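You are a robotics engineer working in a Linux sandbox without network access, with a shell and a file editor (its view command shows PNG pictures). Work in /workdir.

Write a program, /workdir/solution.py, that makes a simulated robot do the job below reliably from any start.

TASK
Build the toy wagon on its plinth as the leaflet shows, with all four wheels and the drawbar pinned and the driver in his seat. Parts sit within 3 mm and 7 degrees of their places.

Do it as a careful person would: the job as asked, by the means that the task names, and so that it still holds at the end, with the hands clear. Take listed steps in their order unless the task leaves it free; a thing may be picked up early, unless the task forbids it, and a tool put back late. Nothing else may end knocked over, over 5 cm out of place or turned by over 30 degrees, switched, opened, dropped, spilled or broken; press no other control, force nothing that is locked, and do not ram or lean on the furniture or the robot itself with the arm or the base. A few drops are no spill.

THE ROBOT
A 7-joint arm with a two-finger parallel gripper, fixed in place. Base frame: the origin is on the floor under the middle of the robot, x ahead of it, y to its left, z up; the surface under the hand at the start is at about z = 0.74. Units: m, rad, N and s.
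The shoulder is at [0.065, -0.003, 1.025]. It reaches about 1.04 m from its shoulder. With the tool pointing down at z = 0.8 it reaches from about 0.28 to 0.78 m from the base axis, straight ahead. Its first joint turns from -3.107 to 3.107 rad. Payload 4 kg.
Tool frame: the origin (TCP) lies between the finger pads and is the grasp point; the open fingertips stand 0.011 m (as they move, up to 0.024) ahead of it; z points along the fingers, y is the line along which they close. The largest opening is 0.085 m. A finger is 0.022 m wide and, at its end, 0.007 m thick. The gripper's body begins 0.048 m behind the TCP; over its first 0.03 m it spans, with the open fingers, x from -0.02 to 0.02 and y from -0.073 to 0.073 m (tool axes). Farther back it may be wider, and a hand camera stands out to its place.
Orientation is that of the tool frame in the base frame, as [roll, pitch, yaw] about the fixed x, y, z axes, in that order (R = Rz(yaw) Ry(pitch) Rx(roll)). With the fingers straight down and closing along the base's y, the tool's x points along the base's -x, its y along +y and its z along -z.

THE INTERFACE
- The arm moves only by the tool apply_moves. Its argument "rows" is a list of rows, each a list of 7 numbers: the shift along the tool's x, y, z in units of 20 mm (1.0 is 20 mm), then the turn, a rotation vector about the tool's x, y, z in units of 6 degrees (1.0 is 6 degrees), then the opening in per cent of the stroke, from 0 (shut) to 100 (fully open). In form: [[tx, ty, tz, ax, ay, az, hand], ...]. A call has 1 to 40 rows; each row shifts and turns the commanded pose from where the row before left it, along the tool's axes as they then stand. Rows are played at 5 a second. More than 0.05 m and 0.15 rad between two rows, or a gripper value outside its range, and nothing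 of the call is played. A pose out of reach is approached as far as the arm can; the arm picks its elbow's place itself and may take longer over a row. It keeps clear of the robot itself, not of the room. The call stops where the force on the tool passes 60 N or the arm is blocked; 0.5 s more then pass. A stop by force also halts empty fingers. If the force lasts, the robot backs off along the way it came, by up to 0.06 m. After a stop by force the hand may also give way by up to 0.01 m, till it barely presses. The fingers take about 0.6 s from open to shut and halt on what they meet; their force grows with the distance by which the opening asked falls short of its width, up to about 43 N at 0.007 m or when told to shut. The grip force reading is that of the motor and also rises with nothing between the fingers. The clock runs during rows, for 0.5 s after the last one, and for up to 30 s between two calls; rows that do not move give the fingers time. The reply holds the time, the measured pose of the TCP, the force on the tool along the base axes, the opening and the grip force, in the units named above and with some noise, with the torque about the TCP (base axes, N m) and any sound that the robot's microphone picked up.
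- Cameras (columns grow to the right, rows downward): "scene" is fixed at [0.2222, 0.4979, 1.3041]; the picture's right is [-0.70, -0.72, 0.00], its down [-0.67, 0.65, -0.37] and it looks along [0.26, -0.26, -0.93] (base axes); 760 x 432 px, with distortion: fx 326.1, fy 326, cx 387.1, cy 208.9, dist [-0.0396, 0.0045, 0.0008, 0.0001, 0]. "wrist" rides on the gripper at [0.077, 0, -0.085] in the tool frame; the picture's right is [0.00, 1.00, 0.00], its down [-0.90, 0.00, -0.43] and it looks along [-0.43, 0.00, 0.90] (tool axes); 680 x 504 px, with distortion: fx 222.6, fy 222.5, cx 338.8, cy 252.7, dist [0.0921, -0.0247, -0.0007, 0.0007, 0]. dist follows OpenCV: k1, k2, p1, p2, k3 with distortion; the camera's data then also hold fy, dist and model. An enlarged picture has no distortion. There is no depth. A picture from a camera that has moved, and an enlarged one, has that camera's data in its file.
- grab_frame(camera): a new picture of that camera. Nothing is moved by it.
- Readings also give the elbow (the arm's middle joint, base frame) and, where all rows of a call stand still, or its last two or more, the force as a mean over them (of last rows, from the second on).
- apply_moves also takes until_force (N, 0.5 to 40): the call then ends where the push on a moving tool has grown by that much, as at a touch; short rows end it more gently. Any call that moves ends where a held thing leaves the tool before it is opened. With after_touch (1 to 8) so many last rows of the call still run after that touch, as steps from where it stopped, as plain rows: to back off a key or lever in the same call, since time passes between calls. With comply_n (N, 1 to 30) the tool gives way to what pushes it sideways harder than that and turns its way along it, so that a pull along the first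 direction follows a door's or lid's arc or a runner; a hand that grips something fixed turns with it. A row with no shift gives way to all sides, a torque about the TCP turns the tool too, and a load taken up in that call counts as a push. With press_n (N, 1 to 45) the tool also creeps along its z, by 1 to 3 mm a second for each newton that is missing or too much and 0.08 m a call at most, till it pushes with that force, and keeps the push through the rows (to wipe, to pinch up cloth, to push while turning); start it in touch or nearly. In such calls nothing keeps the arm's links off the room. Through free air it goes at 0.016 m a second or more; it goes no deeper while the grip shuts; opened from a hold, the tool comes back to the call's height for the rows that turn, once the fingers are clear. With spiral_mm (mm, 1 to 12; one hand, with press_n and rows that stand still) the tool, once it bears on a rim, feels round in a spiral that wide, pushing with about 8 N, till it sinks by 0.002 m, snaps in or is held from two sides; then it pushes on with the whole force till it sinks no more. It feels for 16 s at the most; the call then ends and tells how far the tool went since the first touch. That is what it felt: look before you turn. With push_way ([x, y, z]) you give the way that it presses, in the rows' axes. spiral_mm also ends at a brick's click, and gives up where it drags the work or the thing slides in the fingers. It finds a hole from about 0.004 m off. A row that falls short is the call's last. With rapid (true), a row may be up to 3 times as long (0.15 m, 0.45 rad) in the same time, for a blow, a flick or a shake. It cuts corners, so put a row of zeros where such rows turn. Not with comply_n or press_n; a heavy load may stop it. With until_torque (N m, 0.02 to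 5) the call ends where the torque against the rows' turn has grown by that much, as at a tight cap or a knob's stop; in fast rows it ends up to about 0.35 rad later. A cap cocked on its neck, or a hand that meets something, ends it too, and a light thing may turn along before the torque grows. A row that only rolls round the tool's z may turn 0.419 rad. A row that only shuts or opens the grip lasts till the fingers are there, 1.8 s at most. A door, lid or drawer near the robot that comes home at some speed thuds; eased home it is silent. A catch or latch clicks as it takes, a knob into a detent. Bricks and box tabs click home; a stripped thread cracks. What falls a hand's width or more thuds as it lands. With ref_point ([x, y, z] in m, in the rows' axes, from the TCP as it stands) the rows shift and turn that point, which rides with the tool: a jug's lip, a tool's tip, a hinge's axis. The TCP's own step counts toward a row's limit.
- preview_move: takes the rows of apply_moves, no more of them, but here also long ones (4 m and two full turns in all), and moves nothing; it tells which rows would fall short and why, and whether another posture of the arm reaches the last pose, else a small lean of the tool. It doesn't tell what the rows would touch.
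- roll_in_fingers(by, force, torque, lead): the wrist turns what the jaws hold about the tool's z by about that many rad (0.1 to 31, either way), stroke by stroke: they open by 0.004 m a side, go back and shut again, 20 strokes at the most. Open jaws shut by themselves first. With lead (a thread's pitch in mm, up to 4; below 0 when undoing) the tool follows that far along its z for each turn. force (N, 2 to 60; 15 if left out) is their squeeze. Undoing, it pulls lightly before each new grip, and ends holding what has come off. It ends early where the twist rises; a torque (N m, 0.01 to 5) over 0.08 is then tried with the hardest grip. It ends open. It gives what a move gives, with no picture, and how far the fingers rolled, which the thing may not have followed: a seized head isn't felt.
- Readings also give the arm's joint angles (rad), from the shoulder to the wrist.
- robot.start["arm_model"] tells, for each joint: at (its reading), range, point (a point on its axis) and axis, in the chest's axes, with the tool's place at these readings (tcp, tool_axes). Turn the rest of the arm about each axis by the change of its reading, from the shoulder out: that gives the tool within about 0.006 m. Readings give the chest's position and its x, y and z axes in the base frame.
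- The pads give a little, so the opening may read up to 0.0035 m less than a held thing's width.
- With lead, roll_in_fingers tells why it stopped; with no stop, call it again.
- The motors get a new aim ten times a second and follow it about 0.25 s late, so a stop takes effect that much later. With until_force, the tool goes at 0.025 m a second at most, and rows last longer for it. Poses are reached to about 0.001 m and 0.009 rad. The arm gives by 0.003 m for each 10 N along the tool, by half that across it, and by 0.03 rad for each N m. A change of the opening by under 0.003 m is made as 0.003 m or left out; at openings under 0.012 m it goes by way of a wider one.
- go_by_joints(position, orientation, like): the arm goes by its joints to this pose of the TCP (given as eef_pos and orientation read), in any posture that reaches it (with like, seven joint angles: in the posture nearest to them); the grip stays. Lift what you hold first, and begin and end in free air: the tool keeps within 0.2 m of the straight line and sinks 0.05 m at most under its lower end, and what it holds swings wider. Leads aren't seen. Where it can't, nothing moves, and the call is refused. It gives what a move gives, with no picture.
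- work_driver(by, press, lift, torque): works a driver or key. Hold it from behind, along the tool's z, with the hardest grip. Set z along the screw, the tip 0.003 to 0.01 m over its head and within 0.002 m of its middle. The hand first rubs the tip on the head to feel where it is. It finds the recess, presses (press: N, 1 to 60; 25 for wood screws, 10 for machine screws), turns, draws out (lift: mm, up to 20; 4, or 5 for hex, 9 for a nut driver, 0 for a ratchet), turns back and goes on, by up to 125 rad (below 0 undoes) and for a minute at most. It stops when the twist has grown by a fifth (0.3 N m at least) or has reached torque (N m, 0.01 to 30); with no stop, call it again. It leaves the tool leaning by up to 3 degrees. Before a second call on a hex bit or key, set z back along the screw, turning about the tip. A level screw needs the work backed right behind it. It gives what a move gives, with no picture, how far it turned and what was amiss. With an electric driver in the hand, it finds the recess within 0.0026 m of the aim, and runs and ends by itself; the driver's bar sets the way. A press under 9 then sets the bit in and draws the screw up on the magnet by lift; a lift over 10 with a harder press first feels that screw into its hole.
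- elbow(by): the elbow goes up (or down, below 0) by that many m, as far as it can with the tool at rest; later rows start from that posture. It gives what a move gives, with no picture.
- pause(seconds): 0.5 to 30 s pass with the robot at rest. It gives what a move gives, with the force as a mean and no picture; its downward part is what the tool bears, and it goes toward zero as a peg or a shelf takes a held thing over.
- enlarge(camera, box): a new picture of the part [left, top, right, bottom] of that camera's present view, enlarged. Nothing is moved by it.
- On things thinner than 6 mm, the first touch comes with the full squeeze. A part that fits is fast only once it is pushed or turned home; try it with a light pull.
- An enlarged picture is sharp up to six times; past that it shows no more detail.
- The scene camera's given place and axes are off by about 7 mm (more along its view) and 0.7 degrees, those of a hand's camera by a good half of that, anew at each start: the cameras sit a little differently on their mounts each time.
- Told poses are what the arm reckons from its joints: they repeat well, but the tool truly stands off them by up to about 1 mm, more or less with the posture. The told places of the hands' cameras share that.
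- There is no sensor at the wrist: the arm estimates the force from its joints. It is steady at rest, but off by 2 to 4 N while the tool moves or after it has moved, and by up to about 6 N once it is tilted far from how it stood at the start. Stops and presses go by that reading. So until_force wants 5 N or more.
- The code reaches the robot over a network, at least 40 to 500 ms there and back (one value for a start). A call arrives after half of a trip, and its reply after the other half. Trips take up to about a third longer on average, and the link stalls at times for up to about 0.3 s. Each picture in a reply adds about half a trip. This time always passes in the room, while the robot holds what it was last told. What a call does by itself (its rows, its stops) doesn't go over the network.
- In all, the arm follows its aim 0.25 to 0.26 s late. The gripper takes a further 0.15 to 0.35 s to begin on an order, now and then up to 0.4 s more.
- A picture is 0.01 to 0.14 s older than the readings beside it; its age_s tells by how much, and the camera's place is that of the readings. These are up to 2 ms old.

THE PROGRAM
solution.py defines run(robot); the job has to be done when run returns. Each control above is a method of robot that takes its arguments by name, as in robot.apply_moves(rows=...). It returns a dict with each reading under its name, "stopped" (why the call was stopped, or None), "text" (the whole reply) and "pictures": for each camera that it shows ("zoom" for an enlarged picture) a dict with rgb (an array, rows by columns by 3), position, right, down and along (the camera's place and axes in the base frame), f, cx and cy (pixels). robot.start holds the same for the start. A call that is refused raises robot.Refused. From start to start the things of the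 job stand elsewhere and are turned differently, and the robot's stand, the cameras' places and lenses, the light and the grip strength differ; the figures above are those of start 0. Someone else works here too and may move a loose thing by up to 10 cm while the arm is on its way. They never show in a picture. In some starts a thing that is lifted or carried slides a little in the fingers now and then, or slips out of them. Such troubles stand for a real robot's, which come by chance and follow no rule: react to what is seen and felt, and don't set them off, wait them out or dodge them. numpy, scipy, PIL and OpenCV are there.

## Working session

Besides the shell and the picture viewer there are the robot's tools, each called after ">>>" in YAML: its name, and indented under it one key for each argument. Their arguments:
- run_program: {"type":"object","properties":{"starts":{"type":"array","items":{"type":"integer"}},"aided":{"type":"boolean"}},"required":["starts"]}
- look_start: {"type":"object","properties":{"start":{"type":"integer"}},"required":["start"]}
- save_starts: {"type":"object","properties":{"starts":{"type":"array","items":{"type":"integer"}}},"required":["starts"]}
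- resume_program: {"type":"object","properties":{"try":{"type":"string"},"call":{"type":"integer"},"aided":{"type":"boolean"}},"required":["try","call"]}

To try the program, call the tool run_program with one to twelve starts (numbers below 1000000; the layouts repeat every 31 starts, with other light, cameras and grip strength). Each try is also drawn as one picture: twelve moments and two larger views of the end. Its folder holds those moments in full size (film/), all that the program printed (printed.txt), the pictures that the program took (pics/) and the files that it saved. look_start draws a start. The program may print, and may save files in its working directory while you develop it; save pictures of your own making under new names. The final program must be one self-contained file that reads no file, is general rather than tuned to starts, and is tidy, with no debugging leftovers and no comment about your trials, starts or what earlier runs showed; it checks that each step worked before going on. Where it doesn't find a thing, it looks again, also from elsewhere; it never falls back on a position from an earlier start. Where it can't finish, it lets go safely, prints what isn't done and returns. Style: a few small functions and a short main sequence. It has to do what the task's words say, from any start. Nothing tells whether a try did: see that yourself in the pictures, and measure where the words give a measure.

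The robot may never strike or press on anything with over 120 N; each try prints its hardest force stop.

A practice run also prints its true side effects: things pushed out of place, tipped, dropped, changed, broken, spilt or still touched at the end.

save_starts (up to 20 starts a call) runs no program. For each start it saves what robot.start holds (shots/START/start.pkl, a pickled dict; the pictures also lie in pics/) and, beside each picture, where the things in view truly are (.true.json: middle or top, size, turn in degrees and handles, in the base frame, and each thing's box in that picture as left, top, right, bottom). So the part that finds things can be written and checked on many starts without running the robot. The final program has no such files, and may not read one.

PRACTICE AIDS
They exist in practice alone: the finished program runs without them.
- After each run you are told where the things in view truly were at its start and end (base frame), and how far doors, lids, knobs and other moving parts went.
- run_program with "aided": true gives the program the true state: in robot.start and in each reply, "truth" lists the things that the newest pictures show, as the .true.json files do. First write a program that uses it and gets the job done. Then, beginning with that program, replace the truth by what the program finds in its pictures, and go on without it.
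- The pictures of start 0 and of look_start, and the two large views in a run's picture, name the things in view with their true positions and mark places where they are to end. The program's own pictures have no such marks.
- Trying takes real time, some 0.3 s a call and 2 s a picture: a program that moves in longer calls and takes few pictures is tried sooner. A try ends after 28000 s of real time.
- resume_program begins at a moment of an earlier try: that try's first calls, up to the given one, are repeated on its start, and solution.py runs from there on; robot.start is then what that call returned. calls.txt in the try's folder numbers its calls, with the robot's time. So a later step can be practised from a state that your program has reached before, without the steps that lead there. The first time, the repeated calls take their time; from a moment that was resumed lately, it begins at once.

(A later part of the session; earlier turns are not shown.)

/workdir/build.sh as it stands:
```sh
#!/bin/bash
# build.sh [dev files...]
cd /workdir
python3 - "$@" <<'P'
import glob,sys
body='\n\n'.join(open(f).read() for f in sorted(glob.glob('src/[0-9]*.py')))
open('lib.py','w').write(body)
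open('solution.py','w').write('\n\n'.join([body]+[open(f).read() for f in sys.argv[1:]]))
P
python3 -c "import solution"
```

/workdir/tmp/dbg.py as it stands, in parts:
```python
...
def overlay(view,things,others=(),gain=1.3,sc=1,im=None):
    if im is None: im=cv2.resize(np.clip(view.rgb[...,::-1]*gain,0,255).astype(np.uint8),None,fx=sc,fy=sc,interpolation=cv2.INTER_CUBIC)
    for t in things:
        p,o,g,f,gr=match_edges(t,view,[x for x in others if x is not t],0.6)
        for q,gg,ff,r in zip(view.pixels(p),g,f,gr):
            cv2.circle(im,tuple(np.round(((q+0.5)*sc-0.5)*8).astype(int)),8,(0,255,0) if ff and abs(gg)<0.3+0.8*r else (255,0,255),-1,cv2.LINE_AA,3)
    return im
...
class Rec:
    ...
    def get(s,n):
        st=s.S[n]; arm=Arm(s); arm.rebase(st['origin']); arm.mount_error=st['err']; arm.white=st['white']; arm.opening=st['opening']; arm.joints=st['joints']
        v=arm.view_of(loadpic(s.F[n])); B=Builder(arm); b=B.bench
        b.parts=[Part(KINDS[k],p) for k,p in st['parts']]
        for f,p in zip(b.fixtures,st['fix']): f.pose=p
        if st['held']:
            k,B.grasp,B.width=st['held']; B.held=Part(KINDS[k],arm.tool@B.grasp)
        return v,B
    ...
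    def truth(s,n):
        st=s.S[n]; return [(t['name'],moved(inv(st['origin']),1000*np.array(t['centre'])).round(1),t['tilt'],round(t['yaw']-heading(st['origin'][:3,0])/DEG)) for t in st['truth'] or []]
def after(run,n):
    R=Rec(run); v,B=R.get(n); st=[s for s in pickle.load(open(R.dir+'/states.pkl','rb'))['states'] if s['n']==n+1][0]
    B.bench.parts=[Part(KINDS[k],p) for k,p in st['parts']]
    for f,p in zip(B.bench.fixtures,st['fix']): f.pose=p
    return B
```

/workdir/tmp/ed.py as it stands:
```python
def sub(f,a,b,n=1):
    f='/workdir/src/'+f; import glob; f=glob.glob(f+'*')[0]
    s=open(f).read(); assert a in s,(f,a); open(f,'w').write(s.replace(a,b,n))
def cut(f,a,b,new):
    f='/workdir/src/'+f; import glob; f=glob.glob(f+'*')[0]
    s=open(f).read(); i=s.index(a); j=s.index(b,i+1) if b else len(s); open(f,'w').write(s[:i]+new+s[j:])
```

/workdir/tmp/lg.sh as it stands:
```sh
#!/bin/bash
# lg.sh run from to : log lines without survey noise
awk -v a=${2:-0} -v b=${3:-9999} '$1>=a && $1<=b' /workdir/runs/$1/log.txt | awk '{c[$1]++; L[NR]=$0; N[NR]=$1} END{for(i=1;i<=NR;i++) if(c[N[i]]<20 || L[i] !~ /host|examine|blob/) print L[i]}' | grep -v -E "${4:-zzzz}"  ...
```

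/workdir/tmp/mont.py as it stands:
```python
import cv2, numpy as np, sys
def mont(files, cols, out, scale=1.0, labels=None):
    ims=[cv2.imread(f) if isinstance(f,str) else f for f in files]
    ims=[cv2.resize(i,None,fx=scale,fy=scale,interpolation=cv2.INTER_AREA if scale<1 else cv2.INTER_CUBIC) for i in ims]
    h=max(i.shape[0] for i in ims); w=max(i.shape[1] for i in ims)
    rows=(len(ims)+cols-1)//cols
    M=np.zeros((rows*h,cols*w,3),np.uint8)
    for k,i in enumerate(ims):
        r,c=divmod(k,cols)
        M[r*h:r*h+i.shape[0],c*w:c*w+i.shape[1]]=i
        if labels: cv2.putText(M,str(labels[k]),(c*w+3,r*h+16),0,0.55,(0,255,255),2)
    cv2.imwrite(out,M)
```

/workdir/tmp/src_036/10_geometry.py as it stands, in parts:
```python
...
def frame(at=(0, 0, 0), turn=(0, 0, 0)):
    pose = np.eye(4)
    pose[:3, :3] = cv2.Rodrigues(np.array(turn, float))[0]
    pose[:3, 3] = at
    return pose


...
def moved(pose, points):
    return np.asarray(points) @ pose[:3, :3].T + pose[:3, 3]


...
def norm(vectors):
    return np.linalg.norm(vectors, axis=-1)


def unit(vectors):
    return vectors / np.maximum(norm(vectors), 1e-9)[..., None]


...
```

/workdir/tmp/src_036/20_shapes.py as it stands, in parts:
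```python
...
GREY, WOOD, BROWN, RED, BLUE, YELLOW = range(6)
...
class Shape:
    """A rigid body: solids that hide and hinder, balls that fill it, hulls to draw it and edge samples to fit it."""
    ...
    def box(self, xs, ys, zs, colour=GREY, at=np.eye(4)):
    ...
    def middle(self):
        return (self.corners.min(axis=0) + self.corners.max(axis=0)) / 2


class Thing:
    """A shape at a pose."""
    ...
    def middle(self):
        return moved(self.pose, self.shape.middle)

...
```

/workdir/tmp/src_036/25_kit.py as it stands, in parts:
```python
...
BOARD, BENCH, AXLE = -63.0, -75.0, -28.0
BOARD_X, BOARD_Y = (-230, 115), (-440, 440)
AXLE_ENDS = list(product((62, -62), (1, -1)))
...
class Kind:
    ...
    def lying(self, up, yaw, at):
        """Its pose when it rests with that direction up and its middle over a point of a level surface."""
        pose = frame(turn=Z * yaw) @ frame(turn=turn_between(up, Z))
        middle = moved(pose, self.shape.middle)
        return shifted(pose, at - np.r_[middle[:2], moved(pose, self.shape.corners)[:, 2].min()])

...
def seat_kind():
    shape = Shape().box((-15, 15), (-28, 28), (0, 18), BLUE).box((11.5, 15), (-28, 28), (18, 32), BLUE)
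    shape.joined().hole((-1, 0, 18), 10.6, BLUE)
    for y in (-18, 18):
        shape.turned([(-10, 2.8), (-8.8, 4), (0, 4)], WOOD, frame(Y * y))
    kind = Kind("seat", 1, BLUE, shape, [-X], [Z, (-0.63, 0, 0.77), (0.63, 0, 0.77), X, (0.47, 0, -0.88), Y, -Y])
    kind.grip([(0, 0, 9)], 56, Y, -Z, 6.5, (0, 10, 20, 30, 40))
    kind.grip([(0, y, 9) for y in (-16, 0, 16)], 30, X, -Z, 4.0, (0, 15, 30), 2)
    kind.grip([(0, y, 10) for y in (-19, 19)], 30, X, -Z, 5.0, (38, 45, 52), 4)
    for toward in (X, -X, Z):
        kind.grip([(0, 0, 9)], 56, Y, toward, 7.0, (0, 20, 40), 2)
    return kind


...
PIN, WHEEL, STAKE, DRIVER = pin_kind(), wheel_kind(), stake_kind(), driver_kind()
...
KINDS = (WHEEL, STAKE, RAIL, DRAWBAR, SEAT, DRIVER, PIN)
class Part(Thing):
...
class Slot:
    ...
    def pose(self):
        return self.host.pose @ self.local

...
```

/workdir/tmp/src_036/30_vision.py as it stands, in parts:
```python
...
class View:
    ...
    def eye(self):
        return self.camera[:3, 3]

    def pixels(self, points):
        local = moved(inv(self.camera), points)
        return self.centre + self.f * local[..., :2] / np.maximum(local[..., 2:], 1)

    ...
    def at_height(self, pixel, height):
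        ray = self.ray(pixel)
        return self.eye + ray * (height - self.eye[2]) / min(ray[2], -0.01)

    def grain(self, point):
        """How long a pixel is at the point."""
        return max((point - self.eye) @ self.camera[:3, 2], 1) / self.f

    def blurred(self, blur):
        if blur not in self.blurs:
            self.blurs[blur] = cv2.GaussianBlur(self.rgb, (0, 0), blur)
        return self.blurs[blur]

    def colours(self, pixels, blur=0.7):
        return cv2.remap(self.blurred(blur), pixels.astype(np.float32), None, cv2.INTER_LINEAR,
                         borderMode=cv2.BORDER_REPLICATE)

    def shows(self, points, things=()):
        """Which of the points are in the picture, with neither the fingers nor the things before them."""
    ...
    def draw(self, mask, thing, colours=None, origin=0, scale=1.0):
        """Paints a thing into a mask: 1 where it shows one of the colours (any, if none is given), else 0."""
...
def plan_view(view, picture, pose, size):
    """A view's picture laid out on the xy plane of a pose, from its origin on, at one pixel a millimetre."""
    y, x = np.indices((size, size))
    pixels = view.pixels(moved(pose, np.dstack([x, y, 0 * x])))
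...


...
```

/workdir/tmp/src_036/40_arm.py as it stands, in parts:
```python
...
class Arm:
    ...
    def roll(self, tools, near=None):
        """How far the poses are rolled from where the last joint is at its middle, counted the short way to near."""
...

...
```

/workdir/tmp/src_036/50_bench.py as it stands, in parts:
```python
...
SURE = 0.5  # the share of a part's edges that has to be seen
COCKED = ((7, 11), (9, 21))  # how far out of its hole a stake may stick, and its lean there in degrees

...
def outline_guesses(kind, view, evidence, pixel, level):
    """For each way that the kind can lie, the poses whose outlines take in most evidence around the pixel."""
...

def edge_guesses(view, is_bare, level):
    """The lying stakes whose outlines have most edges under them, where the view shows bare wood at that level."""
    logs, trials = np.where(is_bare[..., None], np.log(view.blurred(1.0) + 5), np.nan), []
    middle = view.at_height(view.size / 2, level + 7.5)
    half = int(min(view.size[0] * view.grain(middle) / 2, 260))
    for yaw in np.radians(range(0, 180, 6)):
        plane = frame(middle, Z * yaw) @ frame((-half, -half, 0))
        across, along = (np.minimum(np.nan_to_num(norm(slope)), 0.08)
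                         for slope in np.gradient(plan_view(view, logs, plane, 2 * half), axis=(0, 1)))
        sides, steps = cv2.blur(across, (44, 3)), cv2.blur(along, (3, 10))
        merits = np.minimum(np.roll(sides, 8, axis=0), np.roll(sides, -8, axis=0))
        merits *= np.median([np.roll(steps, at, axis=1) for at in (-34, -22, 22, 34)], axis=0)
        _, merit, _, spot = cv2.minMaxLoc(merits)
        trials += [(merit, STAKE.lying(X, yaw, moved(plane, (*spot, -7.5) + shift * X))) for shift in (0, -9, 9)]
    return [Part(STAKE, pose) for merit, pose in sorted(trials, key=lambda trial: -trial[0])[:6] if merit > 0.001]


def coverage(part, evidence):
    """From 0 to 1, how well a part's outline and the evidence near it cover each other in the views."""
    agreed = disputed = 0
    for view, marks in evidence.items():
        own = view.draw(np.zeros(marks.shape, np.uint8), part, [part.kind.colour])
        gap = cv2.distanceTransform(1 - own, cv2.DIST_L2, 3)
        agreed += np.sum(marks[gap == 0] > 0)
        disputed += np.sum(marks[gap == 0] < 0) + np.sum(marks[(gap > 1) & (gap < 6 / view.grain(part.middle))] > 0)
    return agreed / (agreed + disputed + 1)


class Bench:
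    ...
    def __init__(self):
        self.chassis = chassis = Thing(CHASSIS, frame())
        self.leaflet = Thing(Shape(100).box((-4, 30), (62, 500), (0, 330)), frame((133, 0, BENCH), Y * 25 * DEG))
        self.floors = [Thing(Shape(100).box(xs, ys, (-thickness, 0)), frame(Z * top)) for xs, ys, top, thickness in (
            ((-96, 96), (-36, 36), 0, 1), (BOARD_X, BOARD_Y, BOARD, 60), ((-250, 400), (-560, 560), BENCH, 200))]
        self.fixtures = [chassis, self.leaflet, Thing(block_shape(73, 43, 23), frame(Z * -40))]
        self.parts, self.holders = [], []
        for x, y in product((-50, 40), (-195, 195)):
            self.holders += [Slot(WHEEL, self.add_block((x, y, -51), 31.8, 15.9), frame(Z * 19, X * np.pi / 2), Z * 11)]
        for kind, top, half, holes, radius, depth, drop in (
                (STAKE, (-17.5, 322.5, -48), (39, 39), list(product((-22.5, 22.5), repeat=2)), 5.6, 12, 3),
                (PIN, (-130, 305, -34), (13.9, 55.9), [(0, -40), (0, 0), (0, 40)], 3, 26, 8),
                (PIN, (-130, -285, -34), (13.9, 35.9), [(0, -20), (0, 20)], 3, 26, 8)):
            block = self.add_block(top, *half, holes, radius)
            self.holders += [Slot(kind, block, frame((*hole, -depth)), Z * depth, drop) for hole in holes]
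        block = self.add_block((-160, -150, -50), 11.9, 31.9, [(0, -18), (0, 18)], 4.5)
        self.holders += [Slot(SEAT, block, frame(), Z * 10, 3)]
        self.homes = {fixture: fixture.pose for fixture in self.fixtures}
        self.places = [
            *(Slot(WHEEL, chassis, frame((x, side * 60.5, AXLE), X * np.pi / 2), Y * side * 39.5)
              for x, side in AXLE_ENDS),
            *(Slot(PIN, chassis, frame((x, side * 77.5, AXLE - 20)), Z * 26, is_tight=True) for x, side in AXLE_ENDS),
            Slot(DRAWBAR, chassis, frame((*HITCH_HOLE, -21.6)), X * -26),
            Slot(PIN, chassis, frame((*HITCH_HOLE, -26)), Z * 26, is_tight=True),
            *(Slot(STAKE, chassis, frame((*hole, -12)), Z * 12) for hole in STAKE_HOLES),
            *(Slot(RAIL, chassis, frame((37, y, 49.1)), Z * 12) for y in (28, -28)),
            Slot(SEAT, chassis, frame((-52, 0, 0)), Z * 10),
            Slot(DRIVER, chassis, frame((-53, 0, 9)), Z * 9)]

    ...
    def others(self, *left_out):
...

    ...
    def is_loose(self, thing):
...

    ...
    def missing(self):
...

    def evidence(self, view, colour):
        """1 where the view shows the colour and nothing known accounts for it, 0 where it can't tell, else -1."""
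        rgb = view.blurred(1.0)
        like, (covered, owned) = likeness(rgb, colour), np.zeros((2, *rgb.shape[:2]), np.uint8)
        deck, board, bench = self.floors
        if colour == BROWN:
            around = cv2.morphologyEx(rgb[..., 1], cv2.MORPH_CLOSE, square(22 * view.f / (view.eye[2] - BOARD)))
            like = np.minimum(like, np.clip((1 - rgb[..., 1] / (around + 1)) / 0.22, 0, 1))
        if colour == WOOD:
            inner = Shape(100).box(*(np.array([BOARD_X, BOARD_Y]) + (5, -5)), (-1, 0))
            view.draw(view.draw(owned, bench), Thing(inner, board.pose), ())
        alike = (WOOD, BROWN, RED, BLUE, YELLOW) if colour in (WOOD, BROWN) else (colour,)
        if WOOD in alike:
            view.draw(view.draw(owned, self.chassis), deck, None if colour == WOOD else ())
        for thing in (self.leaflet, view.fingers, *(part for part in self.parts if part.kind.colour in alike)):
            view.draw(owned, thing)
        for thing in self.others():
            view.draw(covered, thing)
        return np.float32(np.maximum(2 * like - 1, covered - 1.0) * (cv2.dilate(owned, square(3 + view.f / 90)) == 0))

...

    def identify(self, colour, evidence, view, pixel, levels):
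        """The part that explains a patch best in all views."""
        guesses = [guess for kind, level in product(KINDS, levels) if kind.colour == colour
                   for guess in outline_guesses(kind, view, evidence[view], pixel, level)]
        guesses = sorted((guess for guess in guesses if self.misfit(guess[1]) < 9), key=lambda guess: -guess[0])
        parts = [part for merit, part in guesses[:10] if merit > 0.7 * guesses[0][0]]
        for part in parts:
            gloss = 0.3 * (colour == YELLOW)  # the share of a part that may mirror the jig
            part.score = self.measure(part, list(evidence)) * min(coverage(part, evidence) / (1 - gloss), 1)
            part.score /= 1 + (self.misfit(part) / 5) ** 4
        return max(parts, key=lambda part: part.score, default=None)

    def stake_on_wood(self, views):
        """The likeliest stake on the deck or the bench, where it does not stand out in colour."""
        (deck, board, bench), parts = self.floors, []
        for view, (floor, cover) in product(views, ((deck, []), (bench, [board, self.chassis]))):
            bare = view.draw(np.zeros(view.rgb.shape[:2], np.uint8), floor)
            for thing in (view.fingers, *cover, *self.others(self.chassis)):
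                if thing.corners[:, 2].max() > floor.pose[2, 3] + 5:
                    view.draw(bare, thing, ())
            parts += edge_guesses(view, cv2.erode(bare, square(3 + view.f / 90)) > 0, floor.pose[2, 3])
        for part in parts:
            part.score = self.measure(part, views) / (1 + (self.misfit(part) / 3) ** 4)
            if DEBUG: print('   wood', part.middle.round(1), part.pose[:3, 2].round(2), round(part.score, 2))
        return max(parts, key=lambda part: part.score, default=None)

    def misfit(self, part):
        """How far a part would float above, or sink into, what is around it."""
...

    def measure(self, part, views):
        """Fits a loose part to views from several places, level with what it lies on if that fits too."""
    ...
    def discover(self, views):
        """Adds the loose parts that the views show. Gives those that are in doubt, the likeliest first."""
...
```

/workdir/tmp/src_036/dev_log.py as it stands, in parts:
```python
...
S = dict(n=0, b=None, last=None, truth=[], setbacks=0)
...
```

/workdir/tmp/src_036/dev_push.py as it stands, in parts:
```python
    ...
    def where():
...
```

```bash
cd /workdir/tmp && export OMP_NUM_THREADS=1; cat > e1.py <<'E'
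from ed import *
sub('50','''def edge_guesses(''','''def tumbled_guesses(kind, evidence, middle):
    """The poses of any sort about the middle whose outlines take in most evidence in all views."""
    size, chance, windows = norm(np.ptp(kind.shape.corners, axis=0)), np.random.default_rng(0), []
    for view in sorted(evidence, key=lambda view: norm(view.eye - middle))[:2]:
        scale = 56 * view.grain(middle) / size
        corner = view.pixels(middle) - 48 / scale
        window = cv2.warpAffine(evidence[view], np.c_[np.eye(2), -corner] * scale, (96, 96))
        windows.append((view, window, corner, scale))

    def merit(pose):
        thing = Thing(kind.shape, pose @ frame(-kind.shape.middle))
        return sum(np.sum(window * view.draw(0 * window, thing, [kind.colour], *crop)) for view, window, *crop in windows)

    def improved(pose, spread):
        steps = chance.normal(size=(14, 2, 3)) * spread * chance.random((14, 2, 1))
        return max([pose] + [pose @ frame(shift * size / 3, turn) for shift, turn in steps], key=merit)

    poses = [frame(middle, turn) for turn in Rotation.from_quat(chance.normal(size=(500, 4))).as_rotvec()]
    for count in (24, 18, 14, 11, 9, 8, 7, 6, 5, 5):
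        poses = [improved(pose, count / 40) for pose in sorted(poses, key=merit)[-count:]]
    return [Part(kind, pose @ frame(-kind.shape.middle)) for pose in poses]


def crossing(evidence, view, pixel):
    """The point behind a pixel at which the other views show most evidence too, or None if there is none."""
    points, support = np.array([view.at_height(pixel, height) for height in np.arange(BENCH + 5, 60, 3)]), 0
    for other in (other for other in evidence if other is not view):
        marks = cv2.GaussianBlur(np.maximum(evidence[other], 0), (0, 0), min(5 / other.grain(points[0]), 25))
        support += cv2.remap(marks, np.float32(other.pixels(points[None])), None, cv2.INTER_LINEAR)[0]
    return points[np.argmax(support)] if np.max(support) > 0.15 else None


def edge_guesses(''')
cut('50','''    def identify(''','''    def stake_on_wood''','''    def identify(self, colour, evidence, view, pixel, levels):
        """The part that explains a patch best in all views: one that rests on a floor, else one at any pose."""
        guesses = [guess for kind, level in product(KINDS, levels) if kind.colour == colour
                   for guess in outline_guesses(kind, view, evidence[view], pixel, level)]
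        guesses = sorted((guess for guess in guesses if self.misfit(guess[1]) < 9), key=lambda guess: -guess[0])
        parts = [self.rated(part, evidence) for merit, part in guesses[:10] if merit > 0.7 * guesses[0][0]]
        if all(part.score < 0.6 for part in parts) and (middle := crossing(evidence, view, pixel)) is not None:
            parts += [self.rated(part, evidence) for kind in self.missing() if kind.colour == colour
                      for part in tumbled_guesses(kind, evidence, middle)]
        return max(parts, key=lambda part: part.score, default=None)

    def rated(self, part, evidence):
        """The part, fitted and scored by its edges, its outline and how it rests on what is around it."""
        gloss = 0.3 * (part.kind is DRIVER)  # the share of a part that may mirror the jig
        part.score = self.measure(part, list(evidence)) * min(coverage(part, evidence) / (1 - gloss), 1)
        part.score /= 1 + (self.misfit(part) / 5) ** 4
        return part

''')
E
python3 e1.py && ../build.sh && cat > t9.py <<'E'
from dbg import *
# t9.py run:n,n,.. : discover on recorded views
lib.DEBUG=False
tg=lib.tumbled_guesses
def spy(k,e,m):
    t=time.time(); r=tg(k,e,m); spy.last=r; spy.all.append((k.name,m.round(),round(time.time()-t,1),r)); return r
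lib.tumbled_guesses=spy
ims=[]
for a in sys.argv[1:]:
    run,ns=a.split(':'); ns=list(map(int,ns.split(','))); run=run if '_' in run else '036_start'+run; R=Rec(run); V=[R.get(n)[0] for n in ns]; B=after(run,ns[-1]); b=B.bench
    spy.all=[]; known=list(b.parts); t=time.time(); miss=[k.name for k in b.missing()]; D=b.discover(V)
    new=[p for p in b.parts if p not in known]
    print(a,miss,'%.0fs'%(time.time()-t),'new',[(p.kind.name,p.middle.round(),p.pose[2,:3].round(2),round(p.score,2)) for p in new],'doubts',[(p.middle.round(),round(p.score,2)) for p in D[:3]])
    for k,m,t,r in spy.all: print('    ',k,m,t,[round(float(p.score),2) for p in r])
    v=min(V,key=lambda v:norm(v.eye-(new+D+known)[0].middle)); ims.append(overlay(v,new+D[:1],b.others(),gain=150/np.percentile(v.rgb,70)))
mont(ims,min(len(ims),3),'/workdir/tmp/a.png',0.7)
E
python3 t9.py 5:642,644,646,648 5:793,795,797,799 26:811,814,816,819 26:822,824 18:61,63,65,67 18:69,71 | sed -E 's/array|np.float64//g'
```

```text
5:642,644,646,648 ['stake'] 5s new [('stake', ([ 36., 159., -49.]), ([ 0.96, -0.05, -0.28]), (0.83))] doubts [(([-260.,  538.,  -68.]), (0.12))]
     stake [ 33. 163. -40.] 2.1 [0.82, 0.11, 0.82, 0.83, 0.83]
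5:793,795,797,799 ['stake'] 6s new [('stake', ([ 37., 159., -49.]), ([ 0.61, -0.74,  0.28]), (0.75))] doubts [(([-252.,  420.,  -68.]), (0.07)), (([-261.,   63.,  -56.]), (0.06))]
     stake [ 33. 164. -40.] 1.9 [0.07, 0.07, 0.06, 0.75, 0.74]
26:811,814,816,819 ['seat'] 8s new [] doubts [(([-150., -135.,  -40.]), (0.45)), (([-150., -135.,  -40.]), (0.42)), (([-152., -141.,  -37.]), (0.11))]
     seat [-154. -137.  -46.] 1.1 [0.42, 0.02, 0.04, 0.04, 0.04]
     seat [-150. -138.  -34.] 1.1 [0.04, 0.04, 0.11, 0.04, 0.11]
     seat [-149. -135.  -37.] 1.1 [0.44, 0.0, 0.45, 0.04, 0.04]
26:822,824 ['seat'] 5s new [] doubts [(([-152., -144.,  -33.]), (0.38)), (([-151., -143.,  -32.]), (0.33))]
     seat [-151. -144.  -31.] 1.2 [0.3, 0.37, 0.13, 0.29, 0.38]
     seat [-154. -146.  -25.] 1.1 [0.13, 0.27, 0.3, 0.33, 0.33]
18:61,63,65,67 ['drawbar'] 3s new [('drawbar', ([-39.,  70., -30.]), ([ 0.54,  0.  , -0.84]), (0.58))] doubts []
     drawbar [-37.  71. -31.] 0.7 [0.0, 0.48, 0.03, 0.0, 0.58]
18:69,71 ['drawbar'] 2s new [('drawbar', ([-37.,  69., -33.]), ([ 0.55, -0.  , -0.84]), (0.7))] doubts []
     drawbar [-32.  71. -31.] 0.7 [0.09, 0.69, 0.69, 0.7, 0.69]
```

View /workdir/tmp/a.png

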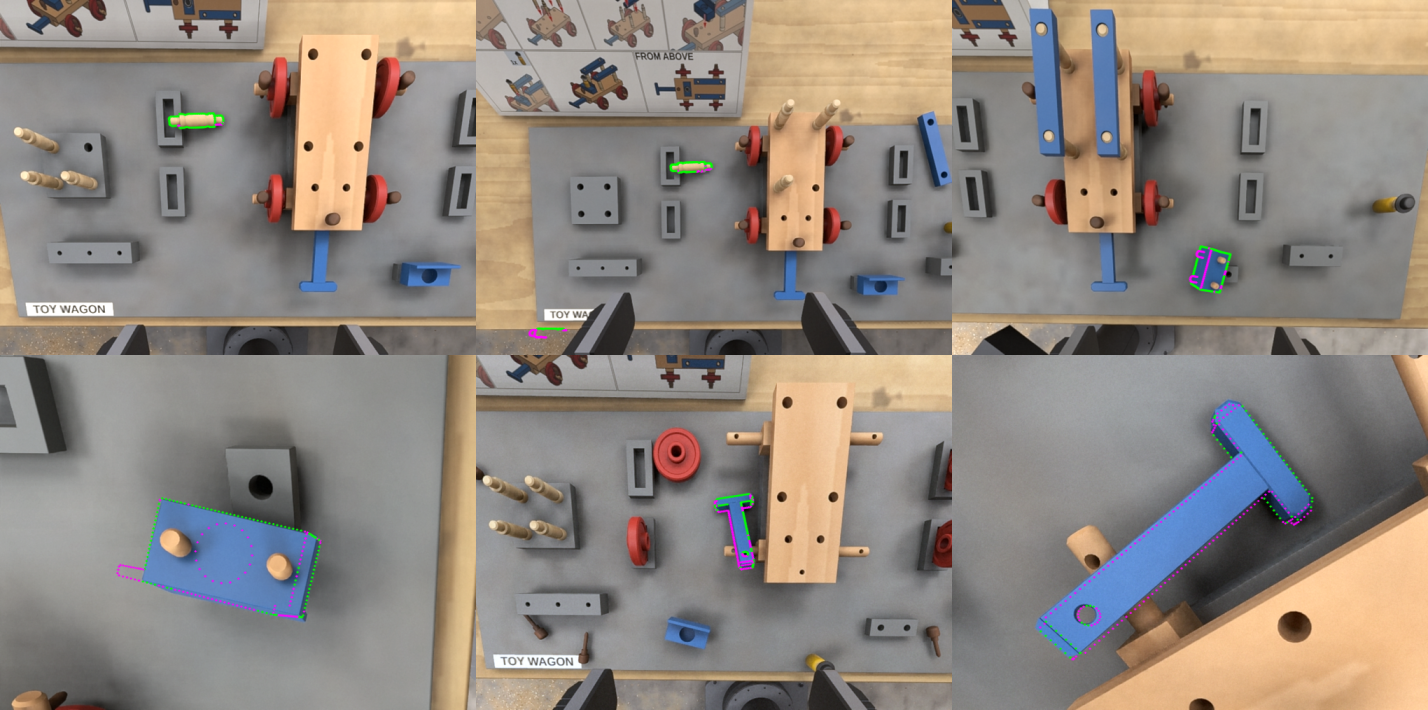

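```bash
cd /workdir/tmp && export OMP_NUM_THREADS=1; cat > e2.py <<'E'
from ed import *
cut('50','''    def improved(pose, spread):''','''def crossing(''','''    def improved(pose, spread):
        steps = chance.normal(size=(20, 2, 3)) * spread * chance.random((20, 2, 1))
        for shift, turn in steps:
            pose = max(pose, pose @ frame(shift * size / 3, turn), key=merit)
        return pose

    def best_of(poses):
        for count in (20, 14, 10, 8, 6, 4):
            poses = [improved(pose, count / 60) for pose in sorted(poses, key=merit)[-count:]]
        return poses

    rough = best_of([frame(middle, turn) for turn in Rotation.from_quat(chance.normal(size=(500, 4))).as_rotvec()])
    fine = best_of([rough[-1] @ frame(turn=turn) for turn in Rotation.create_group("O").as_rotvec()])
    return [Part(kind, pose @ frame(-kind.shape.middle)) for pose in rough + fine]


''')
E
python3 e2.py && ../build.sh && python3 t9.py 5:642,644,646,648 5:793,795,797,799 26:811,814,816,819 26:822,824 18:61,63,65,67 18:69,71 | sed -E 's/array|np.float64//g'
```

```text
5:642,644,646,648 ['stake'] 8s new [('stake', ([ 36., 159., -49.]), ([ 0.14, -0.95, -0.28]), (0.83))] doubts [(([-260.,  538.,  -68.]), (0.12))]
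     stake [ 33. 163. -40.] 4.8 [0.07, 0.34, 0.82, 0.82, 0.82, 0.83, 0.81, 0.82]
5:793,795,797,799 ['stake'] 9s new [('stake', ([ 37., 159., -49.]), ([-0.61,  0.74,  0.28]), (0.75))] doubts [(([-252.,  420.,  -68.]), (0.07)), (([-261.,   63.,  -56.]), (0.06))]
     stake [ 33. 164. -40.] 4.8 [0.07, 0.74, 0.75, 0.73, 0.74, 0.75, 0.74, 0.75]
26:811,814,816,819 ['seat'] 5s new [('seat', ([-152., -142.,  -37.]), ([ 0.46, -0.  , -0.89]), (0.85))] doubts []
     seat [-154. -137.  -46.] 2.7 [0.04, 0.04, 0.04, 0.04, 0.07, 0.06, 0.04, 0.85]
26:822,824 ['seat'] 4s new [('seat', ([-152., -142.,  -38.]), ([ 0.47,  0.  , -0.88]), (0.88))] doubts []
     seat [-151. -144.  -31.] 2.6 [0.37, 0.32, 0.26, 0.13, 0.28, 0.29, 0.88, 0.13]
18:61,63,65,67 ['drawbar'] 4s new [('drawbar', ([-39.,  70., -30.]), ([ 0.55,  0.01, -0.83]), (0.62))] doubts []
     drawbar [-37.  71. -31.] 1.7 [0.02, 0.59, 0.62, 0.59, 0.32, 0.17, 0.59, 0.59]
18:69,71 ['drawbar'] 3s new [('drawbar', ([-37.,  69., -33.]), ([0.55, 0.  , 0.84]), (0.7))] doubts []
     drawbar [-32.  71. -31.] 1.7 [0.08, 0.69, 0.69, 0.68, 0.06, 0.21, 0.7, 0.7]
```

```bash
cd /workdir/tmp && export OMP_NUM_THREADS=1; cat > a3.py <<'E'
from dbg import *
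ims=[]
for run,ns in (('036_start10',(592,594,666,668)),('036_start28',(525,527))):
    R=Rec(run)
    for n in ns:
        v,B=R.get(n); b=B.bench
        bare=v.draw(np.zeros(v.rgb.shape[:2],np.uint8),b.floors[2])
        for t in (v.fingers,b.floors[1],*b.others()): v.draw(bare,t,())
        rgb=v.rgb.copy(); e=cv2.Canny(bare*255,50,100)>0; rgb[e]=(255,0,0)
        P=frame((60,90,BENCH+7.5)); im=plan_view(v,rgb,P,200)[:, :130]
        ims.append(cv2.resize(np.clip(im[...,::-1]*150/np.percentile(v.rgb,70),0,255).astype(np.uint8),None,fx=2,fy=2,interpolation=cv2.INTER_CUBIC)); print(v.eye,v.grain(P[:3,3]))
cv2.imwrite('a.png',np.hstack(ims))
E
python3 a3.py
```

```text
[-94.76 314.53 316.29] 0.9228557912005634
[-96.06 107.   317.1 ] 0.934136003987008
[-81.57 355.65 351.  ] 1.2270655267875679
[-80.1  119.61 352.8 ] 1.2319528771301478
[-98.   312.66 311.55] 0.9288876994865917
[-99.61 103.94 312.98] 0.9290363976739786
```

View /workdir/tmp/a.png

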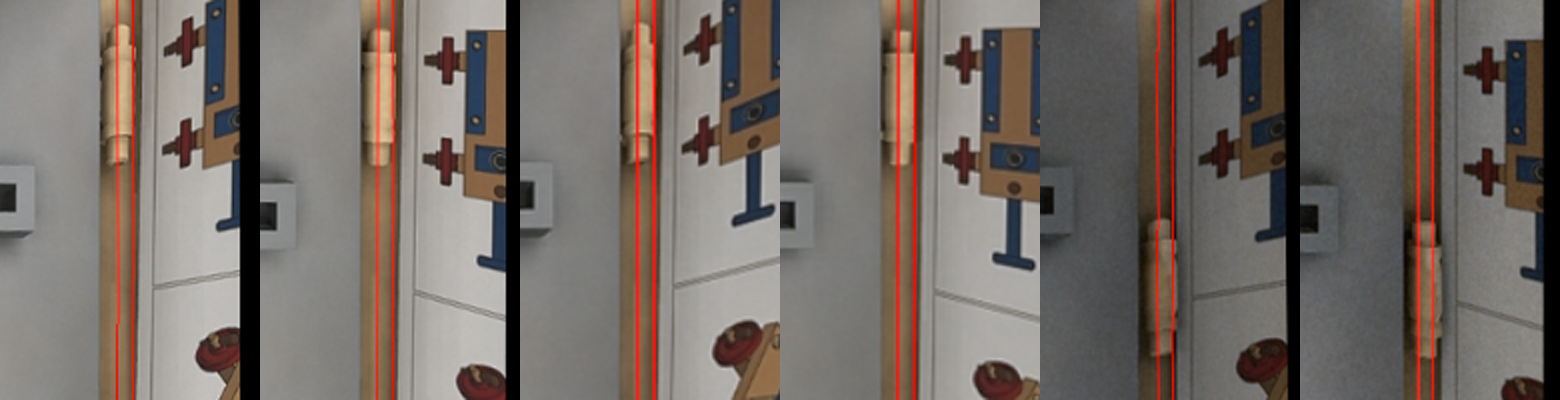

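```bash
cd /workdir/tmp && export OMP_NUM_THREADS=1; cat > a4.py <<'E'
from dbg import *
def edge(v,a,b,level,hue=True):
    t=np.linspace(0,1,241); P=np.array([[*(np.array(a)*(1-k)+np.array(b)*k),level] for k in t])
    side=unit(np.cross(Z,P[-1]-P[0])); pix=np.array([v.pixels(P+side*s) for s in range(-10,11,2)])
    if not v.shows(P[[0,-1]]).all(): return np.nan
    c=v.colours(pix).mean(0); w=np.log(c[:,0]/c[:,2]) if hue else np.log(c[:,1]); d=np.abs(w[8:]-w[:-8]); k=d.argmax()+4
    return P[k,0] if a[0]!=b[0] else P[k,1]
ims=[]
for s in (16,0,5,10,18,20,21,22,25,26,28,29):
    R=Rec(f'036_start{s}'); ns=[n for n in R.S if n<24 and not np.allclose(R.S[n]['origin'],np.eye(4))][:4]; V=sorted([R.get(n)[0] for n in ns],key=lambda v:-v.eye[1])
    print(s,'far',*[f'{edge(v,(95,y),(120,y),BOARD):.1f}' for v,y in zip(V,(400,130,-130,-400))],
      'near',*[f'{edge(v,(-215,y),(-238,y),BOARD):.1f}' for v,y in zip(V,(300,105,-105,-315))],
      'sides %.1f %.1f'%(edge(V[0],(0,420),(0,460),BOARD),edge(V[3],(0,-420),(0,-460),BOARD)),
      'leaf',*[f'{edge(v,(122,y),(150,y),BENCH):.1f}' for v,y in zip(V,(400,130))],
      'front',*[f'{edge(v,(-239,y),(-270,y),BENCH):.1f}' for v,y in zip(V,(300,105,-105,-315))],
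      'bsides %.0f %.0f'%(edge(V[0],(0,470),(0,640),BENCH,0),edge(V[3],(0,-470),(0,-640),BENCH,0)))
E
python3 a4.py
```

```text
16 far 111.6 109.7 107.4 105.4 near -226.8 -229.0 -231.4 -232.8 sides 439.7 -438.0 leaf 136.8 134.5 front -246.8 -248.8 -251.7 -253.2 bsides 598 -596
0 far 109.0 109.0 109.4 109.4 near -230.5 -230.1 -235.7 -228.9 sides 440.2 -439.8 leaf 129.0 135.0 front -251.8 -252.7 -240.2 -250.4 bsides 599 -598
5 far 109.4 109.0 109.0 109.4 near -230.0 -230.0 -229.6 -229.1 sides 439.2 -439.2 leaf 133.6 129.9 front -250.2 -251.3 -251.1 -250.5 bsides 598 -598
10 far 107.0 107.3 108.6 110.2 near -231.5 -230.9 -229.9 -228.3 sides 437.7 -426.5 leaf 130.3 134.8 front -251.9 -252.4 -250.9 -249.6 bsides 595 -597
18 far 106.9 107.8 108.9 111.1 near -232.7 -231.4 -229.7 -227.3 sides 439.2 -437.5 leaf 131.1 128.3 front -252.7 -252.0 -251.7 -248.3 bsides nan nan
20 far 110.1 109.1 108.9 108.5 near -229.2 -229.9 -230.9 -230.2 sides 440.2 -439.2 leaf 135.2 135.1 front -249.7 -250.1 -250.2 -251.5 bsides 598 -598
21 far 109.4 108.9 108.2 108.5 near -229.2 -229.8 -230.2 -230.8 sides 439.3 -439.0 leaf 135.3 134.7 front -250.2 -251.5 -251.3 -250.9 bsides 598 nan
22 far 110.3 110.3 109.7 110.5 near -229.8 -229.5 -229.9 -229.2 sides 439.8 -439.2 leaf 135.4 135.8 front -249.1 -251.1 -250.5 -248.4 bsides 598 -597
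25 far 113.6 111.5 109.3 106.9 near -226.4 -228.3 -230.5 -231.9 sides 441.5 -439.2 leaf 140.4 135.6 front -246.2 -248.0 -250.6 -252.8 bsides nan nan
26 far 111.9 110.6 109.6 109.2 near -227.4 -228.7 -219.8 -229.8 sides 440.7 -438.7 leaf 137.1 135.8 front -247.4 -250.9 -249.7 -249.8 bsides 600 -598
28 far 106.5 109.0 110.2 112.1 near -232.2 -230.1 -228.6 -226.4 sides 440.0 -440.0 leaf 131.4 134.1 front -252.3 -251.4 -249.8 -247.0 bsides 598 -598
29 far 110.1 109.7 109.5 109.2 near -229.3 -229.8 -229.8 -230.0 sides 439.7 -439.5 leaf 130.4 130.8 front -249.3 -250.1 -250.6 -250.5 bsides nan -598
```

```bash
cd /workdir/tmp && export OMP_NUM_THREADS=1; cat > e3.py <<'E'
from ed import *
sub('25','(-230, 115), (-440, 440)','(-230, 110), (-440, 440)')
cut('50','def edge_guesses(','def coverage(','''def edge_guesses(view, is_bare, level):
    """The lying stakes whose outlines have most edges under them, where the view shows bare wood at that level."""
    logs, trials = np.where(is_bare[..., None], np.log(view.blurred(1.0) + 5), np.nan), []
    logs[[0, -1]] = logs[:, [0, -1]] = np.nan
    middle = view.at_height(view.size / 2, level + 7.5)
    half = int(np.clip(view.size[0] * view.grain(middle) / 2, 40, 280))
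    for yaw in np.radians(range(0, 180, 6)):
        plane = frame(middle, Z * yaw) @ frame((-half, -half, 0))
        across, along = (np.minimum(np.nan_to_num(norm(slope)), 0.08)
                         for slope in np.gradient(plan_view(view, logs, plane, 2 * half), axis=(0, 1)))
        sides, steps = cv2.blur(across, (44, 3)), cv2.blur(along, (3, 10))
        merits = np.roll(sides, 8, axis=0) + np.roll(sides, -8, axis=0)
        merits *= np.sort([np.roll(steps, at, axis=1) for at in (-34, -22, 22, 34)], axis=0)[:2].mean(axis=0) - steps
        _, merit, _, spot = cv2.minMaxLoc(merits)
        trials += [(merit, STAKE.lying(X, yaw, moved(plane, (*spot, -7.5) + shift * X))) for shift in (0, -9, 9)]
    return [Part(STAKE, pose) for merit, pose in sorted(trials, key=lambda trial: -trial[0])[:9] if merit > 0.001]


''')
sub('50','''            inner = Shape(100).box(*(np.array([BOARD_X, BOARD_Y]) + (5, -5)), (-1, 0))
            view.draw(view.draw(owned, bench), Thing(inner, board.pose), ())
''','''            view.draw(view.draw(owned, bench), INNER_BOARD, ())
''')
sub('50','        deck, board, bench = self.floors\n        if colour == BROWN','        deck, _, bench = self.floors\n        if colour == BROWN')
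sub('50','(deck, board, bench), parts = self.floors, []','(deck, _, bench), parts = self.floors, []')
sub('50','(bench, [board, self.chassis])','(bench, [INNER_BOARD, self.chassis])')
sub('50','''COCKED = ''','''INNER_BOARD = Thing(Shape(100).box(*(np.array([BOARD_X, BOARD_Y]) + (5, -5)), (-1, 0)), frame(Z * BOARD))
COCKED = ''')
sub('50','(-560, 560), BENCH','(-600, 600), BENCH')
E
python3 e3.py && ../build.sh && ls ../runs | grep -E '^03[2-5]' ; python3 - <<'E'
from dbg import *
print(list(Rec('034_start8').S)[:30])
E
python3 t9.py 10:592,594,596,598 10:666,668,670,672 28:525,527,529,531 26:727,729 26:731,733 16:733,736 | sed -E 's/array|np.float64//g' | cut -c1-260
```

```text
032_start8
033_start8
034_start8
035_start8
[613, 615, 617, 619, 621, 623, 625, 627, 629, 631, 633, 635, 637, 639, 641, 643, 645]
10:592,594,596,598 ['stake'] 28s new [('stake', ([119., 138., -68.]), ([1.  , 0.02, 0.  ]), (0.82))] doubts [(([  63., -594.,  -55.]), (0.39)), (([ 164., -601.,  -68.]), (0.35)), (([  96., -614.,  -72.]), (0.24))]
     stake [-271.  437.  -64.] 4.4 [0.0, 0.01, 0.01, 0.0, 0.0, 0.0, 0.0, 0.0]
     stake [-248.  440.  -43.] 4.4 [0.0, 0.0, 0.0, 0.0, 0.0, 0.0, 0.0, 0.0]
10:666,668,670,672 ['stake'] 21s new [('stake', ([121., 138., -68.]), ([ 1.  , -0.09,  0.  ]), (0.68))] doubts [(([ 131., -608.,  -54.]), (0.34)), (([ 130., -608.,  -54.]), (0.33)), (([-273.,  469.,  -71.]), (0.11))]
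     stake [-254.  483.  -58.] 4.5 [0.09, 0.0, 0.01, 0.0, 0.0, 0.0, 0.0, 0.0]
28:525,527,529,531 ['stake'] 15s new [] doubts [(([120., 233., -68.]), (0.59)), (([-130., -627.,  -68.]), (0.32)), (([ 117., -605.,  -73.]), (0.28))]
26:727,729 ['stake'] 5s new [('stake', ([-227.,  594.,  -69.]), ([0.97, 0.03, 0.22]), (0.48))] doubts [(([ 284., -607.,  -68.]), (0.49)), (([-277.,  233.,  -68.]), (0.38)), (([ 29., -56.,   5.]), (0.12))]
26:731,733 [] 0s new [] doubts []
16:733,736 ['stake'] 2s new [('stake', ([-11., -80., -56.]), ([ 1.  , -0.07, -0.  ]), (0.77))] doubts [(([ 36., -47., -30.]), (0.32)), (([ 29., -53.,   8.]), (0.09))]
```

```bash
cd /workdir/tmp && export OMP_NUM_THREADS=1; cat > e4.py <<'E'
from ed import *
sub('50','''            view.draw(view.draw(owned, bench), INNER_BOARD, ())
''','''            owned = view.draw(owned + 1, INNER_BOARD, ())
''')
sub('50','        deck, _, bench = self.floors\n        if colour == BROWN','        if colour == BROWN')
sub('50','view.draw(view.draw(owned, self.chassis), deck, None','view.draw(view.draw(owned, self.chassis), self.floors[0], None')
sub('50','(-600, 600), BENCH','(-585, 585), BENCH')
sub('25','''[-X], [Z, (-0.63, 0, 0.77), (0.63, 0, 0.77), X,''','''[-X, (-0.63, 0, 0.77), (0.63, 0, 0.77)], [Z, X,''')
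E
python3 e4.py && ../build.sh; python3 t9.py 10:592,594,596,598 28:525,527,529,531 26:727,729 034_start8:613,615,617,619 034_start8:621,623 034_start8:625,627 | sed -E 's/array|np.float64//g' | cut -c1-260; ./lg.sh 036_start26 733 760 'host|examine|track|loose|stopped' | head -24;  cat mc3.py
```

```text
10:592,594,596,598 ['stake'] 14s new [('stake', ([119., 138., -68.]), ([1.  , 0.02, 0.  ]), (0.82))] doubts []
28:525,527,529,531 ['stake'] 13s new [] doubts [(([120., 233., -68.]), (0.59)), (([ 43., -44.,   5.]), (0.12)), (([-65., -27.,   2.]), (0.06))]
26:727,729 ['stake'] 9s new [] doubts [(([20., -5.,  7.]), (0.57)), (([ 29., -56.,   5.]), (0.12)), (([ 26., -33.,   7.]), (0.12))]
034_start8:613,615,617,619 ['stake'] 29s new [('stake', ([-14.,  14.,   7.]), ([ 1.  ,  0.02, -0.  ]), (0.63))] doubts [(([ 40., -30., -32.]), (0.22)), (([ 42., -39., -42.]), (0.07))]
     stake [ 34. -46. -28.] 4.8 [0.02, 0.01, 0.02, 0.01, 0.02, 0.02, 0.01, 0.01]
     stake [ 31. -49. -19.] 4.8 [0.01, 0.01, 0.01, 0.19, 0.22, 0.22, 0.08, 0.15]
034_start8:621,623 ['stake'] 2s new [] doubts [(([-7., 11.,  7.]), (0.49))]
034_start8:625,627 ['stake'] 1s new [] doubts []
 733 wood [11.6 -10.9 7.4] [-0.69 -0.72 0. ] 0.5
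 733 wood [6.4 -16.1 4. ] [-0.69 -0.72 -0.02] 0.13
 733 wood [19. -3.5 7.4] [-0.65 -0.76 -0. ] 0.68
 733 wood [11.6 -10.9 7.4] [-0.69 -0.72 -0. ] 0.53
 733 wood [4.2 -14.6 1.1] [-0.76 -0.64 -0.13] 0.01
 733 wood [18.6 -4. 7.4] [-0.65 -0.76 -0. ] 0.66
 733 wood [9.3 21.2 7.4] [0.99 -0.11 -0. ] 0.05
 733 wood [19.1 18.5 7.4] [1. -0.03 0. ] 0.24
 733 wood [1.1 21.2 7.4] [0.99 -0.14 -0. ] 0.05
 733 wood [7.8 23.6 7.4] [0.95 -0.31 0. ] 0.05
 733 wood [19.1 18.4 7.4] [1. -0.03 0. ] 0.25
 733 wood [2. 24.1 3.5] [0.95 -0.29 0.15] 0.01
 733 Setback: the stake has left its place
 747 STEP 13 stake
 747 route 17.7 [([41, 23, 8], 16, [-8, -28, -12])]
 752 blob linchpin [14.7 8.8 6.9] [1. -0.04 0. ] 0.31
 752 blob linchpin [17.8 -41.7 -2.8] [1. -0. -0.09] 0.06
 752 blob stake [16.8 -37.3 7.4] [1. 0.02 0. ] 0.05
 752 wood [19.2 -3. 7.4] [-0.65 -0.76 -0. ] 0.82
 752 wood [13.8 -9. 7.4] [-0.69 -0.73 0. ] 0.53
 752 wood [25.9 5.8 7.4] [-0.57 -0.82 0. ] 0.48
 752 wood [13.6 -9.6 7.9] [-0.72 -0.61 -0.32] 0.02
 752 wood [6.5 -15.5 3.7] [-0.73 -0.59 -0.35] 0
 752 wood [20.4 -3.8 7.4] [-0.7 -0.72 -0. ] 0.56
from t8 import *
import multiprocessing as mp
# mc3.py kindname count [layout] : dropped parts; can they be got out (by shoves if need be)?
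lib.DEBUG=False
kind=next(k for k in KINDS if sys.argv[1] in k.name); N=int(sys.argv[2])
B=world(int(sys.argv[3]) if len(sys.argv)>3 else 2); b=B.bench
last=max(i for i,s in enumerate(b.places) if s.kind is kind)
def setup(r):
    first=min(i for i,s in enumerate(b.places) if s.kind is kind); upto=int(r.integers(first,last+1))
    b.parts=[Part(s.kind,s.pose) for s in b.places[:upto]]
    b.parts+=[Part(h.kind,h.pose) for h in b.holders if h.kind is STAKE][:max(0,min(4,13-upto))]
    while True:
        x,y,a=r.uniform(-215,105),np.clip(r.normal(0,220),-430,430),r.uniform(0,360)
        up=kind.ups[r.integers(len(kind.ups))] if kind in(SEAT,DRIVER,RAIL) else kind.ups[0] if kind is not PIN or r.random()<.5 else kind.ups[3]
        deck=abs(x)<90 and abs(y)<30
        p=Part(kind,kind.lying(up,a*DEG,np.array([x,y,0 if deck else BOARD])))
        gap=lambda q:clearance(p.shape.balls,q,b.others(b.chassis if deck else None))[0]
        if gap(p.pose)>0.3 and (deck or abs(y)>45 or abs(x)>100): break
    way=unit(np.r_[r.normal(size=2),0]); far=r.exponential(15)
    if kind.is_round and abs(p.pose[2,2])<.5: way=unit(np.cross(Z,p.pose[:3,2]))*r.choice((-1,1)); far=r.exponential(40)
    for _ in range(int(far)):
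        m=p.middle+way
        if gap(shifted(p.pose,way))<0 or not(-215<m[0]<105 and abs(m[1])<430) or (deck and (abs(m[1])>30 or abs(m[0])>90)): break
        p.pose=shifted(p.pose,way)
    b.parts.append(p); return p,upto
def one(seed):
    p,upto=setup(np.random.default_rng(seed)); info=(upto,*p.middle.round().astype(int).tolist(),int(heading(p.pose[:3,2] if abs(p.pose[2,2])<.7 else p.pose[:3,0])/DEG),p.pose[2,:3].round(1).tolist() if kind in (SEAT,DRIVER,RAIL) else '')
    for k in range(5):
        c=source(B.arm,b,p).check(b,p)
        if c<25: break
        s=next(shoves(B.arm,b,p),None)
        if s is None: break
        if kind is RAIL and abs(p.pose[2,2])<.5 and abs(norm(s[1])-23)<.01: p.pose=RAIL.lying(Z,heading(p.pose[:3,0]),p.middle-10*Z+s[1]*15/23); continue
        p.pose=shifted(p.pose,s[1]/2 if s[2] else s[1]-5*unit(s[1]))
    return info,k,c
if __name__=='__main__':
    t=time.time()
    with mp.Pool(2) as P: Rr=P.map(one,range(N),1)
    print(kind.name,'direct',np.mean([k==0 and c<25 for _,k,c in Rr]).round(2),'shoved',np.mean([k>0 and c<25 for _,k,c in Rr]).round(2),'risky',np.mean([25<=c<1e9 for _,k,c in Rr]).round(2),'none',np.mean([c>1e9 for _,k,c in Rr]).round(2),'%.0fs'%(time.time()-t))
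    print(' '.join(('%d:%s%s'%(i,str(n).replace(' ','').replace(",''",''),'r' if c<1e9 else '')) for i,(n,k,c) in enumerate(Rr) if c>=25)[:900])
```

```bash
cd /workdir/tmp && export OMP_NUM_THREADS=1; cat > a5.py <<'E'
from dbg import *
lib.DEBUG=False
src=open('src_036/50_bench.py').read(); ns=dict(vars(lib)); exec(src[src.index('def edge_guesses'):src.index('def coverage')],ns); old=ns['edge_guesses']; new=lib.edge_guesses
for run,sets in (('034_start8',[(621,623),(625,627),(629,631),(633,635),(637,639),(641,643)]),('036_start26',[(727,729),(731,733),(750,752)])):
    R=Rec(run)
    for s in sets:
        s=[n if n in R.S else n-1 for n in s]
        V=[R.get(n)[0] for n in s]; b=after(run,s[-1]).bench; b.parts=[p for p in b.parts if not(p.kind is STAKE and b.is_loose(p))]
        T=[t[1] for t in R.truth(s[-1]) if 'stake' in t[0] and t[2]==90]; out=[]
        for f in (old,new):
            lib.edge_guesses=f; p=b.stake_on_wood(V); out.append(p and f'{p.middle.round()} {p.score:.2f}')
        print(run,s,T,out,[v.eye.round() for v in V])
E
python3 a5.py | sed 's/array//g'
```

```text
034_start8 [621, 623] [([-14. ,  14.2,   6.9])] ['[-7. 12.  7.] 0.49', '[-7. 11.  7.] 0.49'] [([ 63., -38., 209.]), ([ 29.,  47., 107.])]
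034_start8 [625, 627] [([-14. ,  14.2,   6.9])] [None, None] [([126., 107., 142.]), ([-140., -606.,  118.])]
034_start8 [629, 631] [([-14. ,  14.2,   6.9])] ['[119. -99. -61.] 0.24', '[-263. -497.  -68.] 0.00'] [([-261., -605.,  118.]), ([  25., -199.,  117.])]
034_start8 [633, 635] [([-14. ,  14.2,   6.9])] ['[129. -94. -68.] 0.34', '[-246.  262.  -61.] 0.25'] [([ 124., -137.,  146.]), ([-276.,  138.,  121.])]
034_start8 [637, 639] [([-14. ,  14.2,   6.9])] ['[-238.  218.  -66.] 0.28', None] [([-217.,  241.,  120.]), ([   3., -128.,  198.])]
034_start8 [641, 643] [([-14. ,  14.2,   6.9])] ['[-14.  14.   7.] 0.80', '[-28.  18.   7.] 0.50'] [([107., -70., 196.]), ([ 62., -10., 195.])]
036_start26 [727, 729] [([19. , -2.9,  8. ])] ['[19. -4.  7.] 0.68', '[20. -5.  7.] 0.57'] [([ -42., -158.,  155.]), ([-42., 158., 154.])]
036_start26 [731, 733] [([19. , -2.9,  8. ])] ['[19. -3.  7.] 0.93', '[19. -3.  7.] 0.94'] [([  8.,  51., 215.]), ([ 66., -54., 215.])]
036_start26 [750, 752] [([19. , -2.9,  8. ])] ['[19. -3.  7.] 0.82', '[19. -3.  7.] 0.83'] [([ -7., -79., 200.]), ([ 97., -19., 201.])]
```

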